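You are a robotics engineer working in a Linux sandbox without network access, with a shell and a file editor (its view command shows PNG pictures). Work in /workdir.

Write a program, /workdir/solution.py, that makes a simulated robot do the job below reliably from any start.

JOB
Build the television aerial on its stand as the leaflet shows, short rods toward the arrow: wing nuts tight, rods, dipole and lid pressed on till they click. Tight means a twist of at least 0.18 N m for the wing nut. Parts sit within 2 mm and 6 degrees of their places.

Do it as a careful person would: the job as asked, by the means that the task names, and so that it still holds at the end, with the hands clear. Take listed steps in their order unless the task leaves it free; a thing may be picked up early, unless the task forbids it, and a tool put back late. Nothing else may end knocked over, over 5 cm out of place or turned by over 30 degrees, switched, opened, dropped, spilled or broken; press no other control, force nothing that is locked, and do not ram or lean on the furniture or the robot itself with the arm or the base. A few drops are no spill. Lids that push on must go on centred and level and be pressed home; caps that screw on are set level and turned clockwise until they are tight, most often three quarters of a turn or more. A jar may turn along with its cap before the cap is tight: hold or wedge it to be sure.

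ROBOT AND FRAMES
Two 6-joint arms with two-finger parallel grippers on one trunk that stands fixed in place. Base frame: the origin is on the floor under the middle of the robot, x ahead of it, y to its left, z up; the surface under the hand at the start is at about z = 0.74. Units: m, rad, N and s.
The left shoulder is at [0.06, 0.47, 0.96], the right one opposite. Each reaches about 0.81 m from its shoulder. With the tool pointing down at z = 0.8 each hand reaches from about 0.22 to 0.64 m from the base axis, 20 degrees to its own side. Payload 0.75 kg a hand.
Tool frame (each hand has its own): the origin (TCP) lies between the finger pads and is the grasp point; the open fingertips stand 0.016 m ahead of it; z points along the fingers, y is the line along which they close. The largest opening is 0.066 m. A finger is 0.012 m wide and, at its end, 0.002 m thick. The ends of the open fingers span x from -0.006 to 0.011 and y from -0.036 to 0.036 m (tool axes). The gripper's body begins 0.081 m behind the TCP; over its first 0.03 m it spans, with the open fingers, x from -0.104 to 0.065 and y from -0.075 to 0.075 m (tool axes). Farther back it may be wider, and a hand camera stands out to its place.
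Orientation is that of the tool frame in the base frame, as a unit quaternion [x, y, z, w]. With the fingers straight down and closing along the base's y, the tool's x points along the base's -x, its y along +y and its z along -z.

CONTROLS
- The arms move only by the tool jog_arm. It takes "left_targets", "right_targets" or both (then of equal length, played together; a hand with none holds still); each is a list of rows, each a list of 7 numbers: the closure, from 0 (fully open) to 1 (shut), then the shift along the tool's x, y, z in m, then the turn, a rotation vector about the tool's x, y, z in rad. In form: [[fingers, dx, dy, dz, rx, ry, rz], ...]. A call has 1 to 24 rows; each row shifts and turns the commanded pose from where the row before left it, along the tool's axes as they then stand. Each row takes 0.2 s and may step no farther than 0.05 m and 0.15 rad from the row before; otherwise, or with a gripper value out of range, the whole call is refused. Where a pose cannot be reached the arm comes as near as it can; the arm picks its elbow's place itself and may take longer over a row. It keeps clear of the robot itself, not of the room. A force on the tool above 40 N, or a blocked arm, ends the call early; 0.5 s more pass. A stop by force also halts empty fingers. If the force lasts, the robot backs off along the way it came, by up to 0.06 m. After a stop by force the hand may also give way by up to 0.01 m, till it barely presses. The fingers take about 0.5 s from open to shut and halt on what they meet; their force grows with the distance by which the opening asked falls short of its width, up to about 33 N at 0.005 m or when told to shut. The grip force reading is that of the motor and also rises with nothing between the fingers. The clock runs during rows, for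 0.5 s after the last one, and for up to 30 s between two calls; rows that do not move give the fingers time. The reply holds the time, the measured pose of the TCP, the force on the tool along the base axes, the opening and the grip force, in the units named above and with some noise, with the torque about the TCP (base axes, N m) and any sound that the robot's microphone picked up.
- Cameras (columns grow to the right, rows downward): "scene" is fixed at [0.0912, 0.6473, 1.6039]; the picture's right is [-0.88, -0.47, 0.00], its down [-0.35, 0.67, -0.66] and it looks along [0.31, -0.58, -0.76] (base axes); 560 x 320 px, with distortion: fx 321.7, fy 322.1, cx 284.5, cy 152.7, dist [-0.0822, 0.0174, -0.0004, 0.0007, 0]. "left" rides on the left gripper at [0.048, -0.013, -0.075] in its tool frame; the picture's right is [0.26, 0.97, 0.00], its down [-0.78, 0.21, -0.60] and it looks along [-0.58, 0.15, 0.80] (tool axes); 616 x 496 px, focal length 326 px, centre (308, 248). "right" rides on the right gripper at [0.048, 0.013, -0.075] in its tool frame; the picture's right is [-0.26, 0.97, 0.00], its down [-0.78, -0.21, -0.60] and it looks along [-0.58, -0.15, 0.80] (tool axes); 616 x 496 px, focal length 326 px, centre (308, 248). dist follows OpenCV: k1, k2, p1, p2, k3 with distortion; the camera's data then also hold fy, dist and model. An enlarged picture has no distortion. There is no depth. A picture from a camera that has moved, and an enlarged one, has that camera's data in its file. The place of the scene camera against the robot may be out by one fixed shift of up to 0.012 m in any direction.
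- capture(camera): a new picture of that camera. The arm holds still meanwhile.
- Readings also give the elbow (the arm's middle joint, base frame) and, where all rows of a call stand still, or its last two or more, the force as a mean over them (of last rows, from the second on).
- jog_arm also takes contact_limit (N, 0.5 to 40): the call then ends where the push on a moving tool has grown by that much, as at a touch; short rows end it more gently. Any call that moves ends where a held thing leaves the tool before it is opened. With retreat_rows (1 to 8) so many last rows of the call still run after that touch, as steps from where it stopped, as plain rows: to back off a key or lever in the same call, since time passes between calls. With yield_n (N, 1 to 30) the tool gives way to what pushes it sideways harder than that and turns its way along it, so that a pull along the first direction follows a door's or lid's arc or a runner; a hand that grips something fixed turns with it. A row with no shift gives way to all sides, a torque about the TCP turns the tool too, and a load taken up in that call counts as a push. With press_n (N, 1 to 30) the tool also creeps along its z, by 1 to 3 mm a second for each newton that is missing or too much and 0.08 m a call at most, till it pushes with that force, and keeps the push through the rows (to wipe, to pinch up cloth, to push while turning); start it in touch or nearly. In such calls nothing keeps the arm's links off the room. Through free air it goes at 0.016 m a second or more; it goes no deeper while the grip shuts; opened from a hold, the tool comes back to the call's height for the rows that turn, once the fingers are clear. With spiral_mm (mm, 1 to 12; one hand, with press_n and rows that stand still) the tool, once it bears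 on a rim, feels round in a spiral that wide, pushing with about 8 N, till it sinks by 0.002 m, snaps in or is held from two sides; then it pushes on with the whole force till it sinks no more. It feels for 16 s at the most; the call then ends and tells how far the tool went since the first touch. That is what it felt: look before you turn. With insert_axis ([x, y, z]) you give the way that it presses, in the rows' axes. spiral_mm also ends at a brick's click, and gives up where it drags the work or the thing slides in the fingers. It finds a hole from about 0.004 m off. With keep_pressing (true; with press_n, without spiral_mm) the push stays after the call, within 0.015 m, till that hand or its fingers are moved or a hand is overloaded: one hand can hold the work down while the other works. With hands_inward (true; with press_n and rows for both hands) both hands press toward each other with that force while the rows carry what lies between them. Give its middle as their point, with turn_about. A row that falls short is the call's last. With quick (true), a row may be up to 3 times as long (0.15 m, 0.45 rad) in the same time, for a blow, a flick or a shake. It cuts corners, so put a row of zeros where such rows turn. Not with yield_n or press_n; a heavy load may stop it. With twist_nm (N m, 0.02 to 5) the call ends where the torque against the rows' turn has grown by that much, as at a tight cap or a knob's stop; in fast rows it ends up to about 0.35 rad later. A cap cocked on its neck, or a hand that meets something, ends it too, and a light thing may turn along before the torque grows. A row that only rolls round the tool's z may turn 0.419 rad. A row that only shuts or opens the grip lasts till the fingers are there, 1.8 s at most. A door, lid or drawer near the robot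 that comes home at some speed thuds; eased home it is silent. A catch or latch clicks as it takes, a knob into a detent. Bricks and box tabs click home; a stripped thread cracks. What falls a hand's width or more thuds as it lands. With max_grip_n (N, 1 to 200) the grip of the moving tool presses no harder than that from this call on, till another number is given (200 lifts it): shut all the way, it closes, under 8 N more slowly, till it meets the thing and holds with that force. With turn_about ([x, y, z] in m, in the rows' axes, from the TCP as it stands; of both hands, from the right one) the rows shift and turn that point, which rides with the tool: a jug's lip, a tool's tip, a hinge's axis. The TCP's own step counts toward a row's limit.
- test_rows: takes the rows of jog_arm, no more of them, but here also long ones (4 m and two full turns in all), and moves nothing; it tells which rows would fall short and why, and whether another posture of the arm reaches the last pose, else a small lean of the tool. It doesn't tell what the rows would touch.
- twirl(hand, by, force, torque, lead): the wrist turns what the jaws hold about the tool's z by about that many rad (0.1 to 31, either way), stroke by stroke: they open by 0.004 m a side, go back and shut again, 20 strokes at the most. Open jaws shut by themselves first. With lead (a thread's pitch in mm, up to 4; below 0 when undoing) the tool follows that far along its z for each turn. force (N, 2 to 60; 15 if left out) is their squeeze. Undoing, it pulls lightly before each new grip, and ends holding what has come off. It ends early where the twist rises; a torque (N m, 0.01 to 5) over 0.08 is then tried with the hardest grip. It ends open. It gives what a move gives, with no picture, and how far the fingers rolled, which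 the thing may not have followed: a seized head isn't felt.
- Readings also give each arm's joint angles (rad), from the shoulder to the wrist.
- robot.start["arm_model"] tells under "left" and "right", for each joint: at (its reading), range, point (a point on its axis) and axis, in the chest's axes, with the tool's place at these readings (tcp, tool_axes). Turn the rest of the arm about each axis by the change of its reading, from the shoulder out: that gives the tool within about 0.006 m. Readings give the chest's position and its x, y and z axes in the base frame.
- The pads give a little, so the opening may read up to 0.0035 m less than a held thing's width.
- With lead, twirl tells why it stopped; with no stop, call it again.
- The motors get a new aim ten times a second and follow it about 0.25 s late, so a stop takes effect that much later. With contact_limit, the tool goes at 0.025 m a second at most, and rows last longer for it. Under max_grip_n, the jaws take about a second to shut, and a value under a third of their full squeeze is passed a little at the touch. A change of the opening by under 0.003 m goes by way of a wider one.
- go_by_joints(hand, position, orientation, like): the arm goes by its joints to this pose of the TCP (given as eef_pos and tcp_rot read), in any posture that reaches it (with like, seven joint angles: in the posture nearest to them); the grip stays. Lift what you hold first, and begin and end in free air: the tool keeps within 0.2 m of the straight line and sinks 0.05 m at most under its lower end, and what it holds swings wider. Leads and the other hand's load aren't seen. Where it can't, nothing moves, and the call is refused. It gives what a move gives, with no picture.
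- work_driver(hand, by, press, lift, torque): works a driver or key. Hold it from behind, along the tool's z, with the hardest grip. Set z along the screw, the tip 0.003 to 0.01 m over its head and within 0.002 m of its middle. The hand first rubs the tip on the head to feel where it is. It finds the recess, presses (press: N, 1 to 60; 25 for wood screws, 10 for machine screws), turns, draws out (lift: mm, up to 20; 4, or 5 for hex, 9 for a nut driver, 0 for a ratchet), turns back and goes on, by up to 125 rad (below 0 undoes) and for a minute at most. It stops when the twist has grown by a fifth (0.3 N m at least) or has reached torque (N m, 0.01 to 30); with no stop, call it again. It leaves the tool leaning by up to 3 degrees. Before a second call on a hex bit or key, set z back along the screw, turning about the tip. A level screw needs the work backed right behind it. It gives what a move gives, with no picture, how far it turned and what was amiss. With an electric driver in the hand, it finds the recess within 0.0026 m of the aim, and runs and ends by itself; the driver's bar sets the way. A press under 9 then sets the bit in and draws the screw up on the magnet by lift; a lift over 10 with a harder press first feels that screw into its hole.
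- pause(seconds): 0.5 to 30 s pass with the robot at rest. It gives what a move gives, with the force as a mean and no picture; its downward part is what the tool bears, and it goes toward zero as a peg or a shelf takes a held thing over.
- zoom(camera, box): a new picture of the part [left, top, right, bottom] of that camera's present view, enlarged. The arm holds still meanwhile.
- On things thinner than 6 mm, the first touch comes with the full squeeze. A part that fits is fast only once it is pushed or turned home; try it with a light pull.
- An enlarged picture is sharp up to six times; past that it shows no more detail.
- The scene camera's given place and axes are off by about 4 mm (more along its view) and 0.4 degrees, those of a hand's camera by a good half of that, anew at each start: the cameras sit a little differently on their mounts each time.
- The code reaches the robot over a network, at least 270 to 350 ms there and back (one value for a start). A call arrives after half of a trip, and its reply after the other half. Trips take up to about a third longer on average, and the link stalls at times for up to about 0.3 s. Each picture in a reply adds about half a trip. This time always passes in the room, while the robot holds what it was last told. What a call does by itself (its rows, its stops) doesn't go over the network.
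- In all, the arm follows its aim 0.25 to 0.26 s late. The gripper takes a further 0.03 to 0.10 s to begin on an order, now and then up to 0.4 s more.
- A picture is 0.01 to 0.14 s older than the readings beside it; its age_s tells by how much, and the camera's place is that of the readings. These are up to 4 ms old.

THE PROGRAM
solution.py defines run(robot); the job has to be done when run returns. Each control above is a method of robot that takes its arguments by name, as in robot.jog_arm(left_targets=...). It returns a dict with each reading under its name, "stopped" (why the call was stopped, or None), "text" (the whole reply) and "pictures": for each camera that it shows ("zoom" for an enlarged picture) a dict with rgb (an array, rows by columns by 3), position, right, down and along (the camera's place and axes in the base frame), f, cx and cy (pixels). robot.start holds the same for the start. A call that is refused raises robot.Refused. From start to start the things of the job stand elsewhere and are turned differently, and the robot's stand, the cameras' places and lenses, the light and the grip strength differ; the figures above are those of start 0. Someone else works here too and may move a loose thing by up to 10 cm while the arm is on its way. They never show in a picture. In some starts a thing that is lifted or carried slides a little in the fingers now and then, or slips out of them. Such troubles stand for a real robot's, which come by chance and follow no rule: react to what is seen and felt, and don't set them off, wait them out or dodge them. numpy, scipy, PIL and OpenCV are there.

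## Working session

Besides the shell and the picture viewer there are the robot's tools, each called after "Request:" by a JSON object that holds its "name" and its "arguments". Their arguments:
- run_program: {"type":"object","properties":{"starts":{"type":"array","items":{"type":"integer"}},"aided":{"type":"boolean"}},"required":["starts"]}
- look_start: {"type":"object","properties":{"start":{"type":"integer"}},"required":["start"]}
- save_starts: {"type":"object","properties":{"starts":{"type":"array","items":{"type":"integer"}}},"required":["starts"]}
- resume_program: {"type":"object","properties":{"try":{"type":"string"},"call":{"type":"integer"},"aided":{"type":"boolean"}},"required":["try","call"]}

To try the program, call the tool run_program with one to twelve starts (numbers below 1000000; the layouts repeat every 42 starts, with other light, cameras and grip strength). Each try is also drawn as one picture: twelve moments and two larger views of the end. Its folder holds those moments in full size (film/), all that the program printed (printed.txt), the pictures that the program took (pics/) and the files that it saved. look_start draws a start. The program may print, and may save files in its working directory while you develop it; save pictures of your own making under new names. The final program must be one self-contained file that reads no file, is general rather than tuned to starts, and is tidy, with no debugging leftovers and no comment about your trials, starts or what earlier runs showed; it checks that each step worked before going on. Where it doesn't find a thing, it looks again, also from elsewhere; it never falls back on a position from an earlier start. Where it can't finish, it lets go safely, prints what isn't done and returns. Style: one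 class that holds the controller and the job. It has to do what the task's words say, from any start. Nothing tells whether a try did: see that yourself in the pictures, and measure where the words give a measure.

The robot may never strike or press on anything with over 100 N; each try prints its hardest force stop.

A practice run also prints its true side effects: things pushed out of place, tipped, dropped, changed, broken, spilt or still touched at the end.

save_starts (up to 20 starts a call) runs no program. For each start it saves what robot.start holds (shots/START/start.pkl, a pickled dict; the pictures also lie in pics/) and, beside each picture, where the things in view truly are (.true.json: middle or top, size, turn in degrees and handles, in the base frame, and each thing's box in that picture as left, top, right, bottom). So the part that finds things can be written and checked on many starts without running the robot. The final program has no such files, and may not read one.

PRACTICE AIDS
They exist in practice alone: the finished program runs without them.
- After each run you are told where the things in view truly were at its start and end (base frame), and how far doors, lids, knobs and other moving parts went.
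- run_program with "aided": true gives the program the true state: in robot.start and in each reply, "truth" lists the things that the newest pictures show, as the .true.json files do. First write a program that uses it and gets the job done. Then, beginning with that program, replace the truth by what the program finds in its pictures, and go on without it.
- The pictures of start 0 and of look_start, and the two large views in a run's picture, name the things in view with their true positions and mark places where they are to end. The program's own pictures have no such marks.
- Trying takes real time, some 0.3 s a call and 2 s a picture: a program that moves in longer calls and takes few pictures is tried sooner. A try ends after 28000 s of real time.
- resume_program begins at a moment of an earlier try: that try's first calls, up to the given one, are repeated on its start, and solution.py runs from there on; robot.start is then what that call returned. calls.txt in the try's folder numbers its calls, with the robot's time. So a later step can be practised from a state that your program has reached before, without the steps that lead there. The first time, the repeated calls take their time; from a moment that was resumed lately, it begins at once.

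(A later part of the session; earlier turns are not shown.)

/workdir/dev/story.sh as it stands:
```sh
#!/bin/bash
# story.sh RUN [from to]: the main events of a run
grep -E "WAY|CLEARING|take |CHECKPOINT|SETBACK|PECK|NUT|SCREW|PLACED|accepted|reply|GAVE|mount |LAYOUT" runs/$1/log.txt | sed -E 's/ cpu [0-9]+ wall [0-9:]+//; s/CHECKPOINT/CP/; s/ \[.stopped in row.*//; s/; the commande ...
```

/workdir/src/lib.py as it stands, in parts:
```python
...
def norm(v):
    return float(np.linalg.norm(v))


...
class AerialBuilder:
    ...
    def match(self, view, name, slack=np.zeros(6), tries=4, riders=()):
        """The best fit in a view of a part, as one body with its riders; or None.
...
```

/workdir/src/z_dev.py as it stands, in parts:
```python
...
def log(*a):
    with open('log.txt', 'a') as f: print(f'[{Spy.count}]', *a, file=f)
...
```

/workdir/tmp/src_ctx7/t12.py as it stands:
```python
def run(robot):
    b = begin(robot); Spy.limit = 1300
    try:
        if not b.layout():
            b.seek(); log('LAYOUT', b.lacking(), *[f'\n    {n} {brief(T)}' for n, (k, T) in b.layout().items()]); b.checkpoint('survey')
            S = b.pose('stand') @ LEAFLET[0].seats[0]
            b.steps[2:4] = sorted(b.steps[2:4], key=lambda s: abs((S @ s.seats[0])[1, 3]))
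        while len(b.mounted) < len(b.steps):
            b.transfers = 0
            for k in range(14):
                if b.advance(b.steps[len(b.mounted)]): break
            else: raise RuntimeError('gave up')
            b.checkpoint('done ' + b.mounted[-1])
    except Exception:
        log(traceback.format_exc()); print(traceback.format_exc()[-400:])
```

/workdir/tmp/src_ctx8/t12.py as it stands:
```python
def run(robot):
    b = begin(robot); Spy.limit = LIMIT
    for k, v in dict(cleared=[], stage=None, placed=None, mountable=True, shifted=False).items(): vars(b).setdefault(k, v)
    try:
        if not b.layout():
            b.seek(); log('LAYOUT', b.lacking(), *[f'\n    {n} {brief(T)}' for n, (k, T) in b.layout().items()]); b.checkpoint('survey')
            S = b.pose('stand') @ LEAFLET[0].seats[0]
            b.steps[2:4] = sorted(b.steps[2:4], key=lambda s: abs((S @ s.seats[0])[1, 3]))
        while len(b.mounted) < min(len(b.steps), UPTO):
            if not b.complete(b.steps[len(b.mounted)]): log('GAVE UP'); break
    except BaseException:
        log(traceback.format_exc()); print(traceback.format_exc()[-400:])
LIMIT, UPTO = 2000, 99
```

```bash
cd /workdir && bash dev/story.sh 038_start10 640 1150 | cut -c1-160 | grep -v "^ " | head -70; grep -h "TRUTH" runs/038_start10/log.txt | awk '{n=substr($1,2)+0} n>=940 && n<=1150' | grep nut | cut -c1-140 | head
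```

```text
[641] NUT nut 1 -0.8 True
[642] CP done nut 1 t 1226.2
[642] WAY bracket left 0.1 direct (0, 0)
[645] take bracket left change [ 0.4 -0.1 -0.   0.1 -0.   0.2] opening 0.029 lean 8 False
[654] mount bracket left cost 0.1 ['boom']
[655]    reply jog_arm stopped in row 10 (left hand): the held thing left the tool
[655] SETBACK RuntimeError('the hand was stopped on its way') 
[707] accepted bracket 1.95 [347.3 240.7 759.3] yaw -13.8 up [-13.7 -55.6] 9 low 747
[707] WAY bracket left 9.5 staged (0, 0)
[710] take bracket left change [ 0.2  0.4  0.2  0.2 -0.1 -0.2] opening 0.038 lean 18 False
[729] accepted bracket 0.62 [371.7 164.5 748.2] yaw 149.2 up [ 0.2 -0.1] 1 low 748
[729] WAY bracket left 0.1 direct (0, 0)
[731] take bracket left change [ 0.2  0.  -0.1  0.1  0.   0. ] opening 0.029 lean 8 False
[738] mount bracket left cost 0.1 ['boom']
[746] CP hover bracket t 1483.6
[755] PECK bracket [0. 0.] [ 2.7  1.6  5.8  0.2 -0.2 -0.7] False 0.0
[770] PECK bracket [0. 0.] [ 1.9  3.1  7.  -1.7  2.5  0. ] False 0.0
[787] PECK bracket [ 0.  -1.2] [-0.1 -0.5 -3.4 -0.  -0.9 -0.2] False 10.4
[792] CP set bracket t 1539.5
[793] PLACED bracket True [-0.3  0.2 -1.8  0.3 -0.3  0.2] False 0
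[794] CP done bracket t 1539.5
[794] SETBACK RuntimeError('there is no way to take the nut 3') 
[802] accepted nut 3 1.1 [280.7  61.3 738.7] yaw -84.3 up [-56.8   7.4] 3 low 731
[802] WAY nut 3 left 12.5 staged (0, 0)
[805] take nut 3 left change [ 5.3 10.1 -0.2 -0.9  3.1  7.3] opening 0.023 lean 23 False
[815] SETBACK RuntimeError('the fingers have missed the nut 3') 
[823] accepted nut 3 1.08 [280.5  61.5 739.9] yaw -90.1 up [-56.8   7.6] 3 low 732
[823] WAY nut 3 right 16.0 staged (0, 0)
[828] take nut 3 right change [ 1.9  7.6 -1.2 -1.   2.7 12.3] opening 0.023 lean 3 False
[894] accepted nut 3 0.77 [379.8  42.7 755.1] yaw 82.6 up [52.5 -0. ] 6 low 744
[894] WAY nut 3 left 18.5 staged (14, 0)
[896] take nut 3 left change [ 2.3  3.1 -1.3  7.1 -3.1  9.5] opening 0.026 lean 45 False
[918] accepted nut 3 0.56 [365.  170.4 741.3] yaw -1.7 up [ 2.5 -8.2] 1 low 740
[918] WAY nut 3 left 0.1 direct (0, 0)
[920] take nut 3 left change [ 0.8 -1.4  6.1 -8.  -3.2 -7.6] opening 0.029 lean 0 False
[929] mount nut 3 left cost 0.0 ['boom', 'bracket']
[935] CP hover nut 3 t 1892.2
[940] PECK nut 3 [ 0.03 -5.  ] [ 0.3 -5.3  0.6 -0.6  0.3 -0. ] False 0.0
[955] PECK nut 3 [0. 0.] [ 2.   0.4  0.  -0.9  2.1  0.1] False 1.1
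[968] PECK nut 3 [0. 0.] [ 1.2  0.8  0.5 -0.1  6.9  0. ] False 0.9
[979] PECK nut 3 [ 0.  -1.2] [-1.2 -0.7 -1.9 -2.4  3.6  0.2] False 2.0
[992] PECK nut 3 [0.  1.2] [ 1.2  1.5 -0.6  1.  -3.2 -0.2] False 0.4
[1007] PECK nut 3 [-1.2  0. ] [ 2.5  1.  -3.1 -4.8  9.4 -0.1] False 5.0
[1011]    reply jog_arm None ['heard: thud']
[1012] CP set nut 3 t 1988.7
[1012] SCREW nut 3 left cost 0.3 room 2.9 lean 0
[1015] NUT nut 3 None False
[1018] NUT nut 3 None False
[1021] NUT nut 3 None False
[1022] SETBACK RuntimeError('the nut 3 has not stayed on its seat') 
[1034] accepted nut 3 0.32 [748.8  99.1 735.7] yaw -41.1 up [36.5 -7.7] 1 low 731
[1034] SETBACK RuntimeError('there is no way to take the nut 3') 
[1144] SETBACK RuntimeError('no nut is to be found') 
[941]    TRUTH {'name': 'wing nut', 'centre': [0.509, 0.28, 0.869], 'yaw': 130.0, 'tilt': 1, 'foot_top_z': [0.859, 0.879]}
[956]    TRUTH {'name': 'wing nut', 'centre': [0.514, 0.283, 0.868], 'yaw': 130.0, 'tilt': 10, 'foot_top_z': [0.856, 0.88]}
[969]    TRUTH {'name': 'wing nut', 'centre': [0.514, 0.283, 0.868], 'yaw': 130.0, 'tilt': 10, 'foot_top_z': [0.856, 0.88]}
[980]    TRUTH {'name': 'wing nut', 'centre': [0.511, 0.286, 0.866], 'yaw': 118.0, 'tilt': 0, 'foot_top_z': [0.857, 0.876]}
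[980]    TRUTH {'name': 'wing nut', 'centre': [0.51, 0.046, 0.859], 'yaw': -38.0, 'tilt': 0, 'foot_top_z': [0.85, 0.869]}
[993]    TRUTH {'name': 'wing nut', 'centre': [0.515, 0.285, 0.869], 'yaw': 130.0, 'tilt': 7, 'foot_top_z': [0.857, 0.88]}
[993]    TRUTH {'name': 'wing nut', 'centre': [0.51, 0.046, 0.859], 'yaw': -38.0, 'tilt': 0, 'foot_top_z': [0.85, 0.869]}
[1008]    TRUTH {'name': 'wing nut', 'centre': [0.518, 0.282, 0.865], 'yaw': 124.0, 'tilt': 36, 'foot_top_z': [0.847, 0.883]}
[1008]    TRUTH {'name': 'wing nut', 'centre': [0.51, 0.046, 0.859], 'yaw': -38.0, 'tilt': 0, 'foot_top_z': [0.85, 0.869]}
[1016]    TRUTH {'name': 'wing nut', 'centre': [0.587, 0.294, 0.753], 'yaw': 29.0, 'tilt': 121, 'foot_top_z': [0.742, 0.764]}
```

```bash
cd /workdir && cat > dev/pk4.py <<'EOF'
import re,glob,ast
import numpy as np
rows=[]
for f in sorted(glob.glob('/workdir/runs/03[5-8]_start*/log.txt')+glob.glob('/workdir/runs/040_start*/log.txt')):
    L=open(f).read().split('\n')
    for i,l in enumerate(L):
        m=re.match(r'\[(\d+)\] PECK nut \d \[(.*?)\] \[(.*?)\] \w+ (\S+)',l)
        if not m: continue
        aside=np.array(m[2].split(),float); off=np.array(m[3].split(),float); drop=float(m[4])
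        tr=[]; j=i+1
        while 'TRUTH' in L[j]: tr.append(ast.literal_eval(L[j][L[j].index('{'):])); j+=1
        tr=[t for t in tr if t['centre'][2]>0.8605]
        if np.linalg.norm(aside)>4: k=0; continue
        k+=1
        if tr: rows.append((drop,k,tr[0]['tilt'],tr[0]['centre'][2],round(np.linalg.norm(off[:2]),1),round(np.linalg.norm(off[:2]-aside),1),round(np.linalg.norm(off[3:5]),1),f.split('/')[3][:3]+'_'+f.split('/')[3][9:],m[1]))
rows.sort()
print(len(rows))
for r in rows:
    if r[0]<2.6 or r[2]>2 or r[0]>4.5: print(*r)
print(np.histogram([r[0] for r in rows if r[2]<=2],np.arange(0,7,0.5)))
EOF
python3 dev/pk4.py
```

```text
Traceback (most recent call last):
  File "/workdir/dev/pk4.py", line 9, in <module>
    aside=np.array(m[2].split(),float); off=np.array(m[3].split(),float); drop=float(m[4])
                                                                               ~~~~~^^^^^^
ValueError: could not convert string to float: 'None'
```

```bash
cd /workdir && sed -i "s/if not m: continue/if not m or m[4]=='None': continue/; s/^rows=\[\]/rows=[]; k=0/" dev/pk4.py && python3 dev/pk4.py
```

```text
247
-3.3 77 1 0.868 1.9 1.5 0.2 036_2 235
-3.2 72 0 0.868 0.9 0.9 0.4 036_2 181
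-3.1 74 2 0.868 0.9 0.6 1.2 036_2 202
-3.1 76 1 0.868 2.2 1.4 1.1 036_2 224
-3.0 73 1 0.868 1.3 1.3 0.4 036_2 191
-3.0 81 1 0.868 1.7 0.6 0.8 036_2 282
-2.9 79 1 0.868 0.7 1.0 0.8 036_2 257
-2.7 80 1 0.868 1.1 1.0 1.5 036_2 270
-2.3 41 2 0.885 2.0 0.9 0.4 035_8 395
-2.1 34 9 0.877 1.3 0.2 0.1 035_8 294
-0.9 38 1 0.883 1.0 0.5 0.9 035_8 366
-0.8 99 1 0.868 0.7 1.0 1.1 036_7 386
-0.7 97 1 0.869 2.2 1.3 2.0 036_7 362
-0.6 32 2 0.874 0.9 1.1 2.1 035_8 274
-0.6 94 2 0.868 1.0 1.0 1.0 036_7 325
-0.6 95 1 0.868 0.5 0.5 0.2 036_7 337
-0.5 98 1 0.868 2.9 1.8 0.7 036_7 374
-0.5 100 1 0.868 2.3 1.4 0.7 036_7 400
-0.5 101 1 0.868 1.8 0.7 1.3 036_7 412
-0.3 75 0 0.865 2.4 1.2 0.7 036_2 212
-0.1 14 2 0.869 0.5 0.5 0.7 035_2 391
-0.1 17 1 0.869 2.0 0.9 0.3 035_2 423
-0.1 37 3 0.883 0.4 0.4 0.8 035_8 356
-0.1 46 2 0.868 1.2 1.2 0.2 036_1 490
0.0 1 0 0.869 0.6 0.6 0.0 037_14 689
0.0 1 1 0.868 1.3 1.3 0.2 037_7 336
0.0 1 1 0.869 0.4 0.4 1.3 038_21 464
0.0 1 2 0.868 1.2 1.2 0.5 037_17 192
0.0 1 2 0.869 3.7 3.7 0.9 037_0 1225
0.0 1 5 0.868 2.7 2.7 1.3 037_14 343
0.0 2 1 0.868 2.8 2.8 0.8 040_0 266
0.0 2 1 0.869 1.1 1.1 0.7 037_7 527
0.0 2 2 0.868 3.5 3.5 1.1 037_1 427
0.0 2 3 0.868 3.0 3.0 0.9 037_14 357
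0.0 3 0 0.869 3.3 2.6 0.7 037_14 713
0.0 3 1 0.869 1.9 1.9 1.1 038_6 439
0.0 3 2 0.868 2.1 1.9 1.5 040_0 281
0.0 3 4 0.869 2.8 2.0 0.7 037_1 441
0.0 3 10 0.869 2.1 1.5 10.4 038_10 550
0.0 4 1 0.869 1.6 0.7 0.7 038_6 447
0.0 4 2 0.868 4.3 3.7 1.2 038_10 563
0.0 4 2 0.869 2.8 3.1 2.8 037_14 726
0.0 5 2 0.869 0.8 1.5 1.8 038_2 305
0.0 9 1 0.869 1.9 0.3 1.2 038_6 505
0.0 78 0 0.865 1.8 3.1 1.2 036_2 246
-0.0 87 1 0.869 0.7 0.7 0.2 036_2 570
0.1 1 0 0.869 0.7 0.7 0.8 038_6 421
0.1 1 1 0.868 3.6 3.6 0.7 037_15 307
0.1 1 2 0.869 1.7 1.7 1.7 037_1 412
0.1 2 1 0.868 1.7 1.7 0.9 037_7 349
0.1 2 2 0.868 1.1 1.1 0.6 037_17 205
0.1 5 2 0.868 4.1 2.1 0.8 038_10 577
0.1 7 1 0.869 1.4 0.5 1.2 038_6 481
0.1 30 1 0.874 1.0 1.0 1.2 035_8 253
0.2 1 0 0.869 0.7 0.7 0.4 038_2 621
0.2 1 1 0.868 3.1 3.1 0.2 040_8 243
0.2 1 3 0.868 1.7 1.7 0.5 037_10 709
0.2 1 3 0.868 3.8 3.8 1.8 038_1 421
0.2 1 9 0.868 3.3 3.3 5.5 038_10 522
0.2 2 1 0.869 0.6 0.6 0.1 037_14 700
0.2 2 2 0.869 2.2 2.2 0.6 037_0 1239
0.2 2 5 0.868 4.1 4.1 3.4 038_10 198
0.2 5 1 0.869 1.6 0.9 0.6 038_6 459
0.2 6 2 0.869 1.7 1.0 2.1 038_6 471
0.2 8 1 0.868 2.5 1.6 0.8 038_2 340
0.2 8 1 0.869 2.4 0.7 1.1 038_6 494
0.2 13 1 0.869 0.3 0.3 0.6 035_2 382
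0.2 15 1 0.869 1.3 0.8 0.2 035_2 402
0.2 16 1 0.869 0.7 0.5 0.9 035_2 412
0.2 63 1 0.868 1.1 0.5 1.8 036_17 248
0.2 84 0 0.868 2.5 1.4 0.4 036_2 349
0.2 88 1 0.869 0.3 0.3 0.4 036_2 582
0.3 1 1 0.868 2.4 2.4 0.6 037_7 227
0.3 1 5 0.868 1.6 1.6 4.3 040_0 251
0.3 1 7 0.868 1.1 1.1 1.5 038_10 184
0.3 5 1 0.869 3.9 2.8 0.2 037_14 738
0.3 82 1 0.868 1.2 1.2 0.4 036_2 328
0.3 89 2 0.869 1.9 1.2 2.1 036_2 593
0.4 1 2 0.868 2.4 2.4 0.2 037_12 284
0.4 2 4 0.868 3.6 3.6 0.5 038_1 434
0.4 4 7 0.869 1.9 1.2 3.4 038_10 992
0.4 31 1 0.874 0.9 0.9 0.5 035_8 264
0.4 61 2 0.868 0.4 0.4 0.7 036_17 228
0.4 65 2 0.868 2.5 1.3 0.2 036_17 273
0.4 83 2 0.868 1.3 1.3 1.1 036_2 340
0.5 2 1 0.868 2.3 2.3 0.5 038_6 431
0.5 3 0 0.869 1.3 0.2 0.5 037_2 538
0.5 3 3 0.868 3.9 3.4 0.6 038_10 212
0.5 3 5 0.867 0.7 1.1 1.3 037_14 369
0.5 9 2 0.868 4.5 2.9 0.8 038_2 354
0.5 47 4 0.868 0.8 0.8 3.4 036_1 503
0.6 1 0 0.869 0.4 0.4 0.9 037_2 513
0.6 1 1 0.868 0.4 0.4 0.4 038_2 255
0.6 4 4 0.868 0.8 1.8 2.8 038_2 293
0.6 7 3 0.868 4.2 3.9 2.1 038_2 330
0.7 1 2 0.868 4.1 4.1 0.8 037_12 153
0.7 6 2 0.868 2.7 1.6 0.4 038_2 317
0.7 64 2 0.868 1.6 1.1 0.9 036_17 260
0.8 1 2 0.868 1.1 1.1 0.9 037_5 513
0.8 40 2 0.882 1.9 0.8 1.2 035_8 385
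0.9 1 2 0.867 1.7 1.7 1.0 040_22 278
0.9 2 10 0.868 1.4 1.4 6.9 038_10 968
0.9 36 5 0.883 0.4 0.4 2.5 035_8 346
1.0 1 1 0.868 1.2 1.2 0.7 035_11 160
1.0 2 2 0.869 0.5 0.5 2.7 037_2 526
1.0 49 10 0.867 1.1 1.1 0.8 036_10 355
1.1 1 3 0.868 2.9 2.9 1.9 038_12 252
1.1 1 8 0.868 1.6 1.6 0.2 038_1 1552
1.1 1 10 0.868 2.0 2.0 2.3 038_10 955
1.1 39 3 0.882 0.8 0.9 2.1 035_8 376
1.2 28 0 0.865 2.0 2.0 0.2 035_8 146
1.2 62 3 0.867 0.5 0.5 0.8 036_17 240
1.3 2 4 0.868 1.6 1.6 1.1 038_2 268
1.4 3 5 0.868 1.4 0.7 3.2 038_2 280
1.7 4 11 0.867 3.8 4.0 1.4 038_10 227
1.7 33 1 0.873 3.2 2.0 0.1 035_8 284
1.8 1 10 0.868 0.6 0.6 11.7 038_6 564
1.8 5 11 0.867 2.1 3.3 8.4 038_10 242
1.9 42 5 0.881 3.4 3.1 1.7 035_8 405
2.0 3 0 0.866 1.4 1.3 4.3 038_10 979
2.2 1 0 0.866 1.8 1.8 1.3 037_7 515
2.2 2 0 0.865 1.6 1.6 1.7 038_10 536
2.2 96 0 0.866 2.7 1.5 0.5 036_7 350
2.3 2 0 0.865 0.4 0.4 0.5 040_22 290
2.3 35 10 0.872 1.4 0.2 7.2 035_8 302
2.5 2 0 0.865 2.1 2.1 1.1 037_10 722
2.5 25 0 0.865 0.5 0.5 1.1 035_6 187
2.5 57 0 0.866 0.7 0.7 1.1 036_12 414
3.2 50 12 0.868 0.5 0.5 15.5 036_10 369
4.6 6 0 0.865 1.2 2.1 2.3 038_10 256
5.0 5 36 0.865 2.7 3.8 10.6 038_10 1007
9.0 43 3 0.874 2.0 1.6 0.6 035_8 415
(array([49, 11,  3,  1,  5, 29, 65, 22,  2,  1,  0,  0,  0]), array([0. , 0.5, 1. , 1.5, 2. , 2.5, 3. , 3.5, 4. , 4.5, 5. , 5.5, 6. ,
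       6.5]))
```

```bash
cd /workdir && cat > dev/pk5.py <<'EOF'
import re,glob,ast,sys
import numpy as np
kind=sys.argv[1]
for f in sorted(glob.glob('/workdir/runs/03[6-8]_start*/log.txt')):
    L=open(f).read().split('\n'); out=[]
    for i,l in enumerate(L):
        m=re.match(r'\[(\d+)\] PECK %s \[(.*?)\] \[(.*?)\] (\w+) (\S+)'%kind,l)
        if not m or m[5]=='None': continue
        off=np.array(m[3].split(),float); drop=float(m[5])
        tr=[]; j=i+1
        while 'TRUTH' in L[j]: tr.append(ast.literal_eval(L[j][L[j].index('{'):])); j+=1
        out.append(f"h{off[2]} d{drop} t{np.linalg.norm(off[3:5]):.0f}"+('C' if m[4]=='True' else '')+(f"=>{round(tr[0]['centre'][2]*1000)-870}/{tr[0]['tilt']}" if tr else ''))
    if out: print(f.split('/')[3][1:].replace('_start',' '),' | '.join(out))
EOF
python3 dev/pk5.py balun
```

```text
36 10 h4.9 d1.9 t1=>-4/4 | h3.0 d7.1 t4=>-9/3
36 2 h6.0 d0.5 t0=>5/1 | h5.8 d1.0 t1=>1/2 | h7.2 d-0.4 t1=>6/2 | h6.7 d0.1 t1=>6/2 | h7.3 d-0.4 t1=>6/2 | h1.1 d5.6 t1=>0/2
36 9 h5.7 d-0.1 t3=>5/1 | h6.3 d-1.0 t1=>5/2 | h1.5 d4.0 t2=>0/2
37 1 h7.3 d0.0 t1=>6/2 | h5.8 d0.6 t2=>5/3 | h7.3 d0.0 t0C=>7/3 | h6.0 d0.0 t5=>5/4 | h7.1 d0.0 t1=>7/3 | h7.6 d0.3 t1=>6/2 | h7.2 d0.4 t1=>6/3 | h1.1 d6.2 t0=>1/3
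37 12 h-0.3 d0.0 t1=>0/1 | h0.6 d0.0 t0=>0/2 | h4.8 d0.0 t1C=>5/2
37 14 h5.7 d0.0 t0=>6/2 | h0.1 d5.8 t1=>1/3
37 15 h-0.8 d0.0 t1=>0/2
37 17 h-0.4 d0.0 t1=>0/1
37 19 h0.0 d0.0 t1=>0/1
37 2 h5.2 d0.0 t1=>5/2 | h5.2 d0.4 t2=>5/1 | h5.5 d0.0 t1=>6/2 | h4.7 d1.2 t1=>4/1 | h5.0 d0.6 t1=>5/2 | h6.6 d0.0 t1=>6/1 | h5.5 d0.9 t1=>5/2 | h0.6 d5.4 t0=>1/3
37 5 h0.3 d0.0 t1=>0/2 | h-0.3 d0.0 t0=>0/1
37 7 h5.2 d0.0 t1=>6/1 | h5.5 d0.0 t1=>6/2 | h5.0 d0.0 t1=>5/3 | h-0.2 d5.9 t2=>0/1
37 9 h1.7 d0.0 t2=>0/0 | h2.8 d0.0 t6C=>0/2 | h-0.1 d0.0 t0C=>0/2
38 0 h4.4 d0.0 t0=>5/2 | h0.3 d5.1 t2=>0/2
38 10 h4.7 d0.0 t0=>5/2 | h-0.2 d4.9 t1=>1/3
38 12 h0.5 d0.0 t0=>0/1
38 15 h3.2 d0.0 t1=>5/3 | h3.4 d0.0 t1=>5/4 | h4.9 d0.0 t0=>7/3 | h-1.6 d5.9 t0=>1/3
38 2 h6.6 d0.0 t2=>6/3 | h6.0 d0.6 t1=>6/1 | h5.6 d1.1 t1=>6/0 | h4.6 d2.1 t2=>5/0 | h5.8 d1.3 t1C=>5/2
38 20 h4.9 d0.0 t2=>5/2 | h0.9 d6.3 t6=>0/0
38 21 h5.4 d0.0 t1=>6/3 | h5.6 d0.0 t1=>6/4 | h1.1 d4.7 t2=>1/3
38 22 h5.7 d0.0 t1=>6/2 | h5.0 d0.8 t6=>5/2 | h4.5 d1.1 t1=>5/2 | h4.5 d1.3 t1=>5/2 | h4.7 d0.8 t0=>5/1 | h-0.5 d6.0 t2=>0/1
38 6 h6.9 d0.0 t5=>5/2 | h6.3 d1.2 t1=>4/7 | h6.8 d0.5 t2=>5/8 | h4.4 d3.3 t1=>2/7
38 9 h6.1 d0.0 t4=>5/2 | h5.7 d0.0 t1=>5/4 | h4.7 d0.7 t3=>5/3 | h0.3 d5.4 t3=>0/1
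```

```bash
cd /workdir && python3 dev/pk5.py lid | tail -24; echo; python3 dev/pk5.py clamp | tail -24; echo;  python3 dev/pk5.py bracket | tail -24
```

```text
36 10 h-5.4 d0.8 t2=>-11/9 | h-5.9 d1.6 t1=>-11/9 | h-1.8 d-1.4 t1C=>-8/8
36 19 h0.5 d5.5 t1C=>2/0 | h5.4 d0.6 t1=>8/1 | h5.6 d0.8 t2=>8/2 | h5.5 d0.3 t1=>8/1 | h5.3 d0.8 t1=>8/1 | h10.5 d-4.2 t1=>13/0 | h10.4 d-4.1 t1=>13/2 | h10.4 d-3.6 t2=>13/2 | h9.8 d-2.6 t1=>13/2 | h10.4 d-2.4 t1=>13/3
36 2 h-1.6 d-0.2 t1=>2/1 | h7.8 d-8.5 t3=>11/1 | h-1.7 d0.3 t1=>2/2 | h-1.7 d0.2 t2=>2/1 | h4.8 d-5.9 t2C=>8/4
36 9 h6.5 d-6.0 t0=>8/1 | h8.7 d-9.0 t1=>11/1 | h5.3 d-5.7 t1=>8/1 | h5.5 d-5.7 t1=>8/1 | h4.8 d-5.4 t1=>8/1 | h8.1 d-8.7 t0=>11/1 | h5.2 d-5.4 t1=>8/1 | h8.2 d-8.3 t0=>11/0 | h4.9 d-5.2 t1=>8/1 | h-3.5 d-5.6 t0C=>14/18
37 1 h2.0 d0.0 t1=>3/1
37 12 h2.6 d0.0 t1=>4/2
37 14 h5.6 d0.0 t1=>8/1 | h5.0 d0.5 t1=>8/1 | h5.4 d0.0 t0=>8/0 | h5.3 d0.5 t1=>8/1 | h1.5 d4.1 t1=>4/4
37 15 h4.8 d0.0 t0=>7/1 | h3.4 d0.9 t0=>6/1
37 17 h2.2 d0.0 t1=>3/1
37 19 h2.4 d0.0 t2=>3/1
37 2 h1.1 d0.0 t1=>3/1
37 5 h2.4 d0.0 t1=>4/0
37 7 h7.2 d0.0 t1=>8/1 | h2.4 d4.7 t0=>3/1
37 9 h5.4 d0.0 t0=>7/1 | h6.4 d0.0 t0=>8/1 | h6.3 d0.4 t1=>8/1 | h3.2 d3.3 t2=>4/2
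38 0 h7.1 d0.0 t0=>8/1 | h5.9 d1.0 t1=>5/2 | h2.0 d4.1 t0=>3/1
38 12 h2.4 d0.0 t1=>4/2
38 2 h6.1 d0.0 t1=>8/1 | h6.3 d0.0 t0=>8/1 | h3.0 d3.3 t1=>5/1
38 20 h2.5 d0.0 t1=>3/4
38 21 h1.9 d0.0 t1=>3/1
38 22 h5.9 d0.0 t1=>8/2 | h5.7 d0.3 t0=>7/1 | h5.8 d0.3 t1=>8/2 | h5.6 d0.3 t1=>8/1 | h6.1 d0.7 t1=>7/2 | h5.6 d0.4 t1=>8/1 | h5.1 d0.7 t3=>7/2 | h4.0 d2.2 t1=>5/1 | h5.8 d0.2 t1C=>8/1 | h7.1 d0.0 t1C=>8/1
38 6 h1.9 d0.0 t0=>3/1
38 8 h1.6 d0.0 t1=>3/2
38 9 h2.3 d0.0 t1=>3/1

36 7 h11.1 d0.1 t0=>-14/1 | h10.3 d0.9 t1=>-15/1 | h11.3 d-0.1 t0=>-14/2 | h11.5 d-0.5 t0=>-14/1 | h-0.7 d11.7 t1=>-26/1
36 9 h-0.1 d11.1 t1=>-26/2
37 1 h12.1 d0.0 t0=>-14/1 | h11.9 d0.0 t0=>-14/1 | h12.1 d0.1 t0=>-14/1 | h12.1 d0.0 t1=>-14/0 | h-0.3 d12.0 t1=>-26/2
37 12 h0.2 d0.0 t1=>-26/1
37 14 h12.0 d0.0 t0=>-15/1 | h12.0 d0.2 t1=>-15/0 | h11.3 d0.6 t1=>-17/2 | h11.7 d0.1 t0=>-15/1 | h11.8 d0.0 t2=>-14/0 | h11.8 d0.5 t2=>-14/3 | h12.3 d0.0 t1=>-14/0 | h0.3 d12.0 t0=>-26/0
37 15 h6.3 d0.0 t2=>-20/2 | h9.8 d0.0 t1=>-16/1 | h11.6 d0.0 t1=>-15/2 | h10.9 d0.4 t1=>-15/1 | h10.6 d0.2 t2=>-15/1 | h1.9 d9.4 t3=>-24/3
37 17 h12.0 d0.0 t1=>-14/2 | h11.3 d0.8 t1=>-15/1 | h-0.5 d12.7 t1=>-26/0
37 19 h0.3 d0.0 t1=>-26/0
37 2 h0.2 d0.0 t1=>-26/1
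37 5 h9.7 d0.0 t1=>-14/4 | h10.3 d0.2 t1=>-14/4 | h-1.1 d11.6 t1=>-26/2
37 7 h11.5 d0.0 t0=>-14/2 | h11.4 d0.0 t1=>-14/2 | h10.9 d0.5 t2=>-14/2 | h11.0 d0.2 t1=>-14/2 | h-0.2 d11.7 t0=>-26/2
37 9 h0.2 d0.0 t1=>-26/0
38 0 h1.1 d0.0 t1=>-26/3
38 1 h10.7 d0.0 t0=>-15/1 | h11.8 d0.0 t0=>-14/0 | h11.6 d0.0 t2=>-14/3 | h11.4 d0.3 t2=>-14/0 | h-0.8 d12.0 t1=>-26/1
38 10 h-0.7 d0.0 t2=>-26/0
38 12 h0.2 d0.0 t1=>-26/1
38 15 h11.0 d0.0 t1=>-15/2 | h11.9 d0.0 t1=>-14/0 | h10.5 d1.6 t1=>-15/2 | h12.0 d0.0 t1=>-14/1 | h0.4 d11.8 t1=>-26/1
38 2 h11.9 d0.0 t0=>-14/0 | h11.3 d0.7 t1=>-15/1 | h11.4 d0.2 t1=>-14/0 | h11.1 d0.5 t0=>-15/1 | h11.2 d0.1 t1=>-14/0 | h11.5 d0.1 t1=>-14/1 | h12.0 d0.0 t1=>-14/1 | h-0.5 d11.5 t1=>-26/2
38 20 h11.5 d0.0 t1=>-15/0 | h1.0 d10.6 t1=>-26/2
38 21 h12.3 d0.0 t0=>-14/0 | h10.9 d0.7 t0=>-15/1 | h11.6 d0.0 t0=>-14/1 | h-0.5 d12.1 t0=>-26/1
38 22 h-0.4 d0.0 t1=>-26/1
38 6 h10.7 d0.0 t0=>-15/1 | h-0.3 d10.8 t1=>-26/1
38 8 h10.5 d0.0 t1=>-16/1 | h11.6 d0.0 t1=>-14/1 | h-0.6 d11.9 t1=>-26/0
38 9 h3.3 d0.0 t1=>-23/1

36 2 h9.3 d0.5 t2=>24/2 | h-0.2 d10.6 t1=>14/0
37 0 h-0.7 d0.0 t1=>14/0
37 1 h0.7 d0.0 t1=>15/0
37 12 h9.1 d0.0 t0=>24/2 | h0.1 d9.5 t3=>15/1
37 14 h9.8 d0.0 t1=>25/2 | h1.6 d9.1 t2=>16/2
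37 15 h7.8 d0.0 t1=>20/4 | h-0.7 d8.2 t3=>15/2
37 17 h8.9 d0.0 t1=>24/2 | h0.2 d9.6 t1=>15/1
37 19 h-0.4 d0.0 t1=>14/0
37 2 h4.6 d0.0 t1=>23/0 | h7.3 d0.0 t0=>25/2 | h6.5 d1.0 t2=>24/3 | h-2.5 d9.9 t1=>15/1
37 5 h15.6 d0.0 t1=>25/2 | h15.2 d0.0 t3=>25/3 | h14.8 d0.0 t2=>26/3 | h14.1 d0.0 t1=>25/3 | h11.1 d3.0 t4=>22/5 | h13.9 d0.0 t1=>25/2 | h3.0 d10.6 t2=>15/0
37 7 h9.4 d0.0 t1=>24/2 | h1.5 d8.6 t2=>15/1
37 9 h-1.2 d0.0 t1=>14/0
38 0 h1.1 d0.0 t1=>15/1
38 10 h5.8 d0.0 t0=>24/4 | h7.0 d0.0 t3=>25/3 | h-3.4 d10.4 t1=>14/1
38 12 h0.1 d0.0 t1=>15/1
38 15 h-2.0 d0.0 t0=>14/0
38 2 h11.8 d0.0 t1=>25/3 | h0.7 d11.1 t3=>15/1
38 20 h6.4 d0.0 t0=>22/1 | h-1.3 d7.9 t2=>14/1
38 21 h8.3 d0.0 t0=>25/3 | h-0.6 d9.8 t2=>15/2
38 22 h-1.0 d0.0 t1=>15/1
38 6 h0.3 d0.0 t1=>14/1
38 8 h-2.0 d0.0 t1=>15/1
38 9 h7.9 d0.0 t0=>23/0 | h-0.8 d8.9 t1=>14/0
```

```bash
cd /workdir; wc -l src/*.py; cat src/mk.sh; cat src/t12.py; ls runs | tail -5
```

```text
   218 src/a_base.py
   104 src/b_prim.py
    88 src/c_parts.py
   216 src/d_vision.py
   325 src/e_plan.py
   187 src/e_spot.py
   378 src/f_core.py
   140 src/g_plan.py
   126 src/h_move.py
   233 src/h_seek.py
   622 src/i_job.py
  2714 src/lib.py
    16 src/sheet.py
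    53 src/t1.py
    11 src/t10.py
    14 src/t11.py
    17 src/t12.py
    29 src/t13.py
    26 src/t14.py
    27 src/t15.py
     7 src/t16.py
    12 src/t2.py
    27 src/t3.py
    12 src/t4.py
    13 src/t5.py
    46 src/t6.py
    46 src/t7.py
    31 src/t8.py
    17 src/t9.py
    69 src/tcommon.py
    77 src/z_dev.py
  5901 total
#!/bin/bash
cd /workdir/src; cat a_base.py b_prim.py c_parts.py d_vision.py $(ls e_*.py 2>/dev/null) f_core.py $(ls g_*.py h_*.py i_*.py 2>/dev/null) z_dev.py > lib.py; cat lib.py $1 > ../solution.py
def run(robot):
    b = begin(robot); Spy.limit = LIMIT
    try:
        if not b.layout():
            b.attempt(b.prepare); log('LAYOUT', b.lacking(), *[f'\n    {n} {brief(T)}' for n, (k, T) in b.layout().items()]); b.checkpoint('survey')
        while len(b.mounted) < min(len(b.steps), UPTO):
            step = b.steps[len(b.mounted)]
            if not b.complete():
                log('GAVE UP', step.kind); print('GAVE UP', step.kind); b.placed = None
                if step.kind == 'boom': break
                for hand in HANDS: any(b.attempt(b.retire, hand) for _ in range(2))
                b.steps = b.steps[:len(b.mounted)] + [s for s in b.steps[len(b.mounted) + 1:] if s.on != step.kind]
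        for hand in HANDS: b.attempt(b.retire, hand)
        print('mounted', len(b.mounted), 't', b.reply['time_s'])
    except BaseException:
        log(traceback.format_exc()); print(traceback.format_exc()[-100:], len(b.mounted))
LIMIT, UPTO, PATIENCE = 3500, 99, 4
039_start10
040_start0
040_start10
040_start22
040_start8
```

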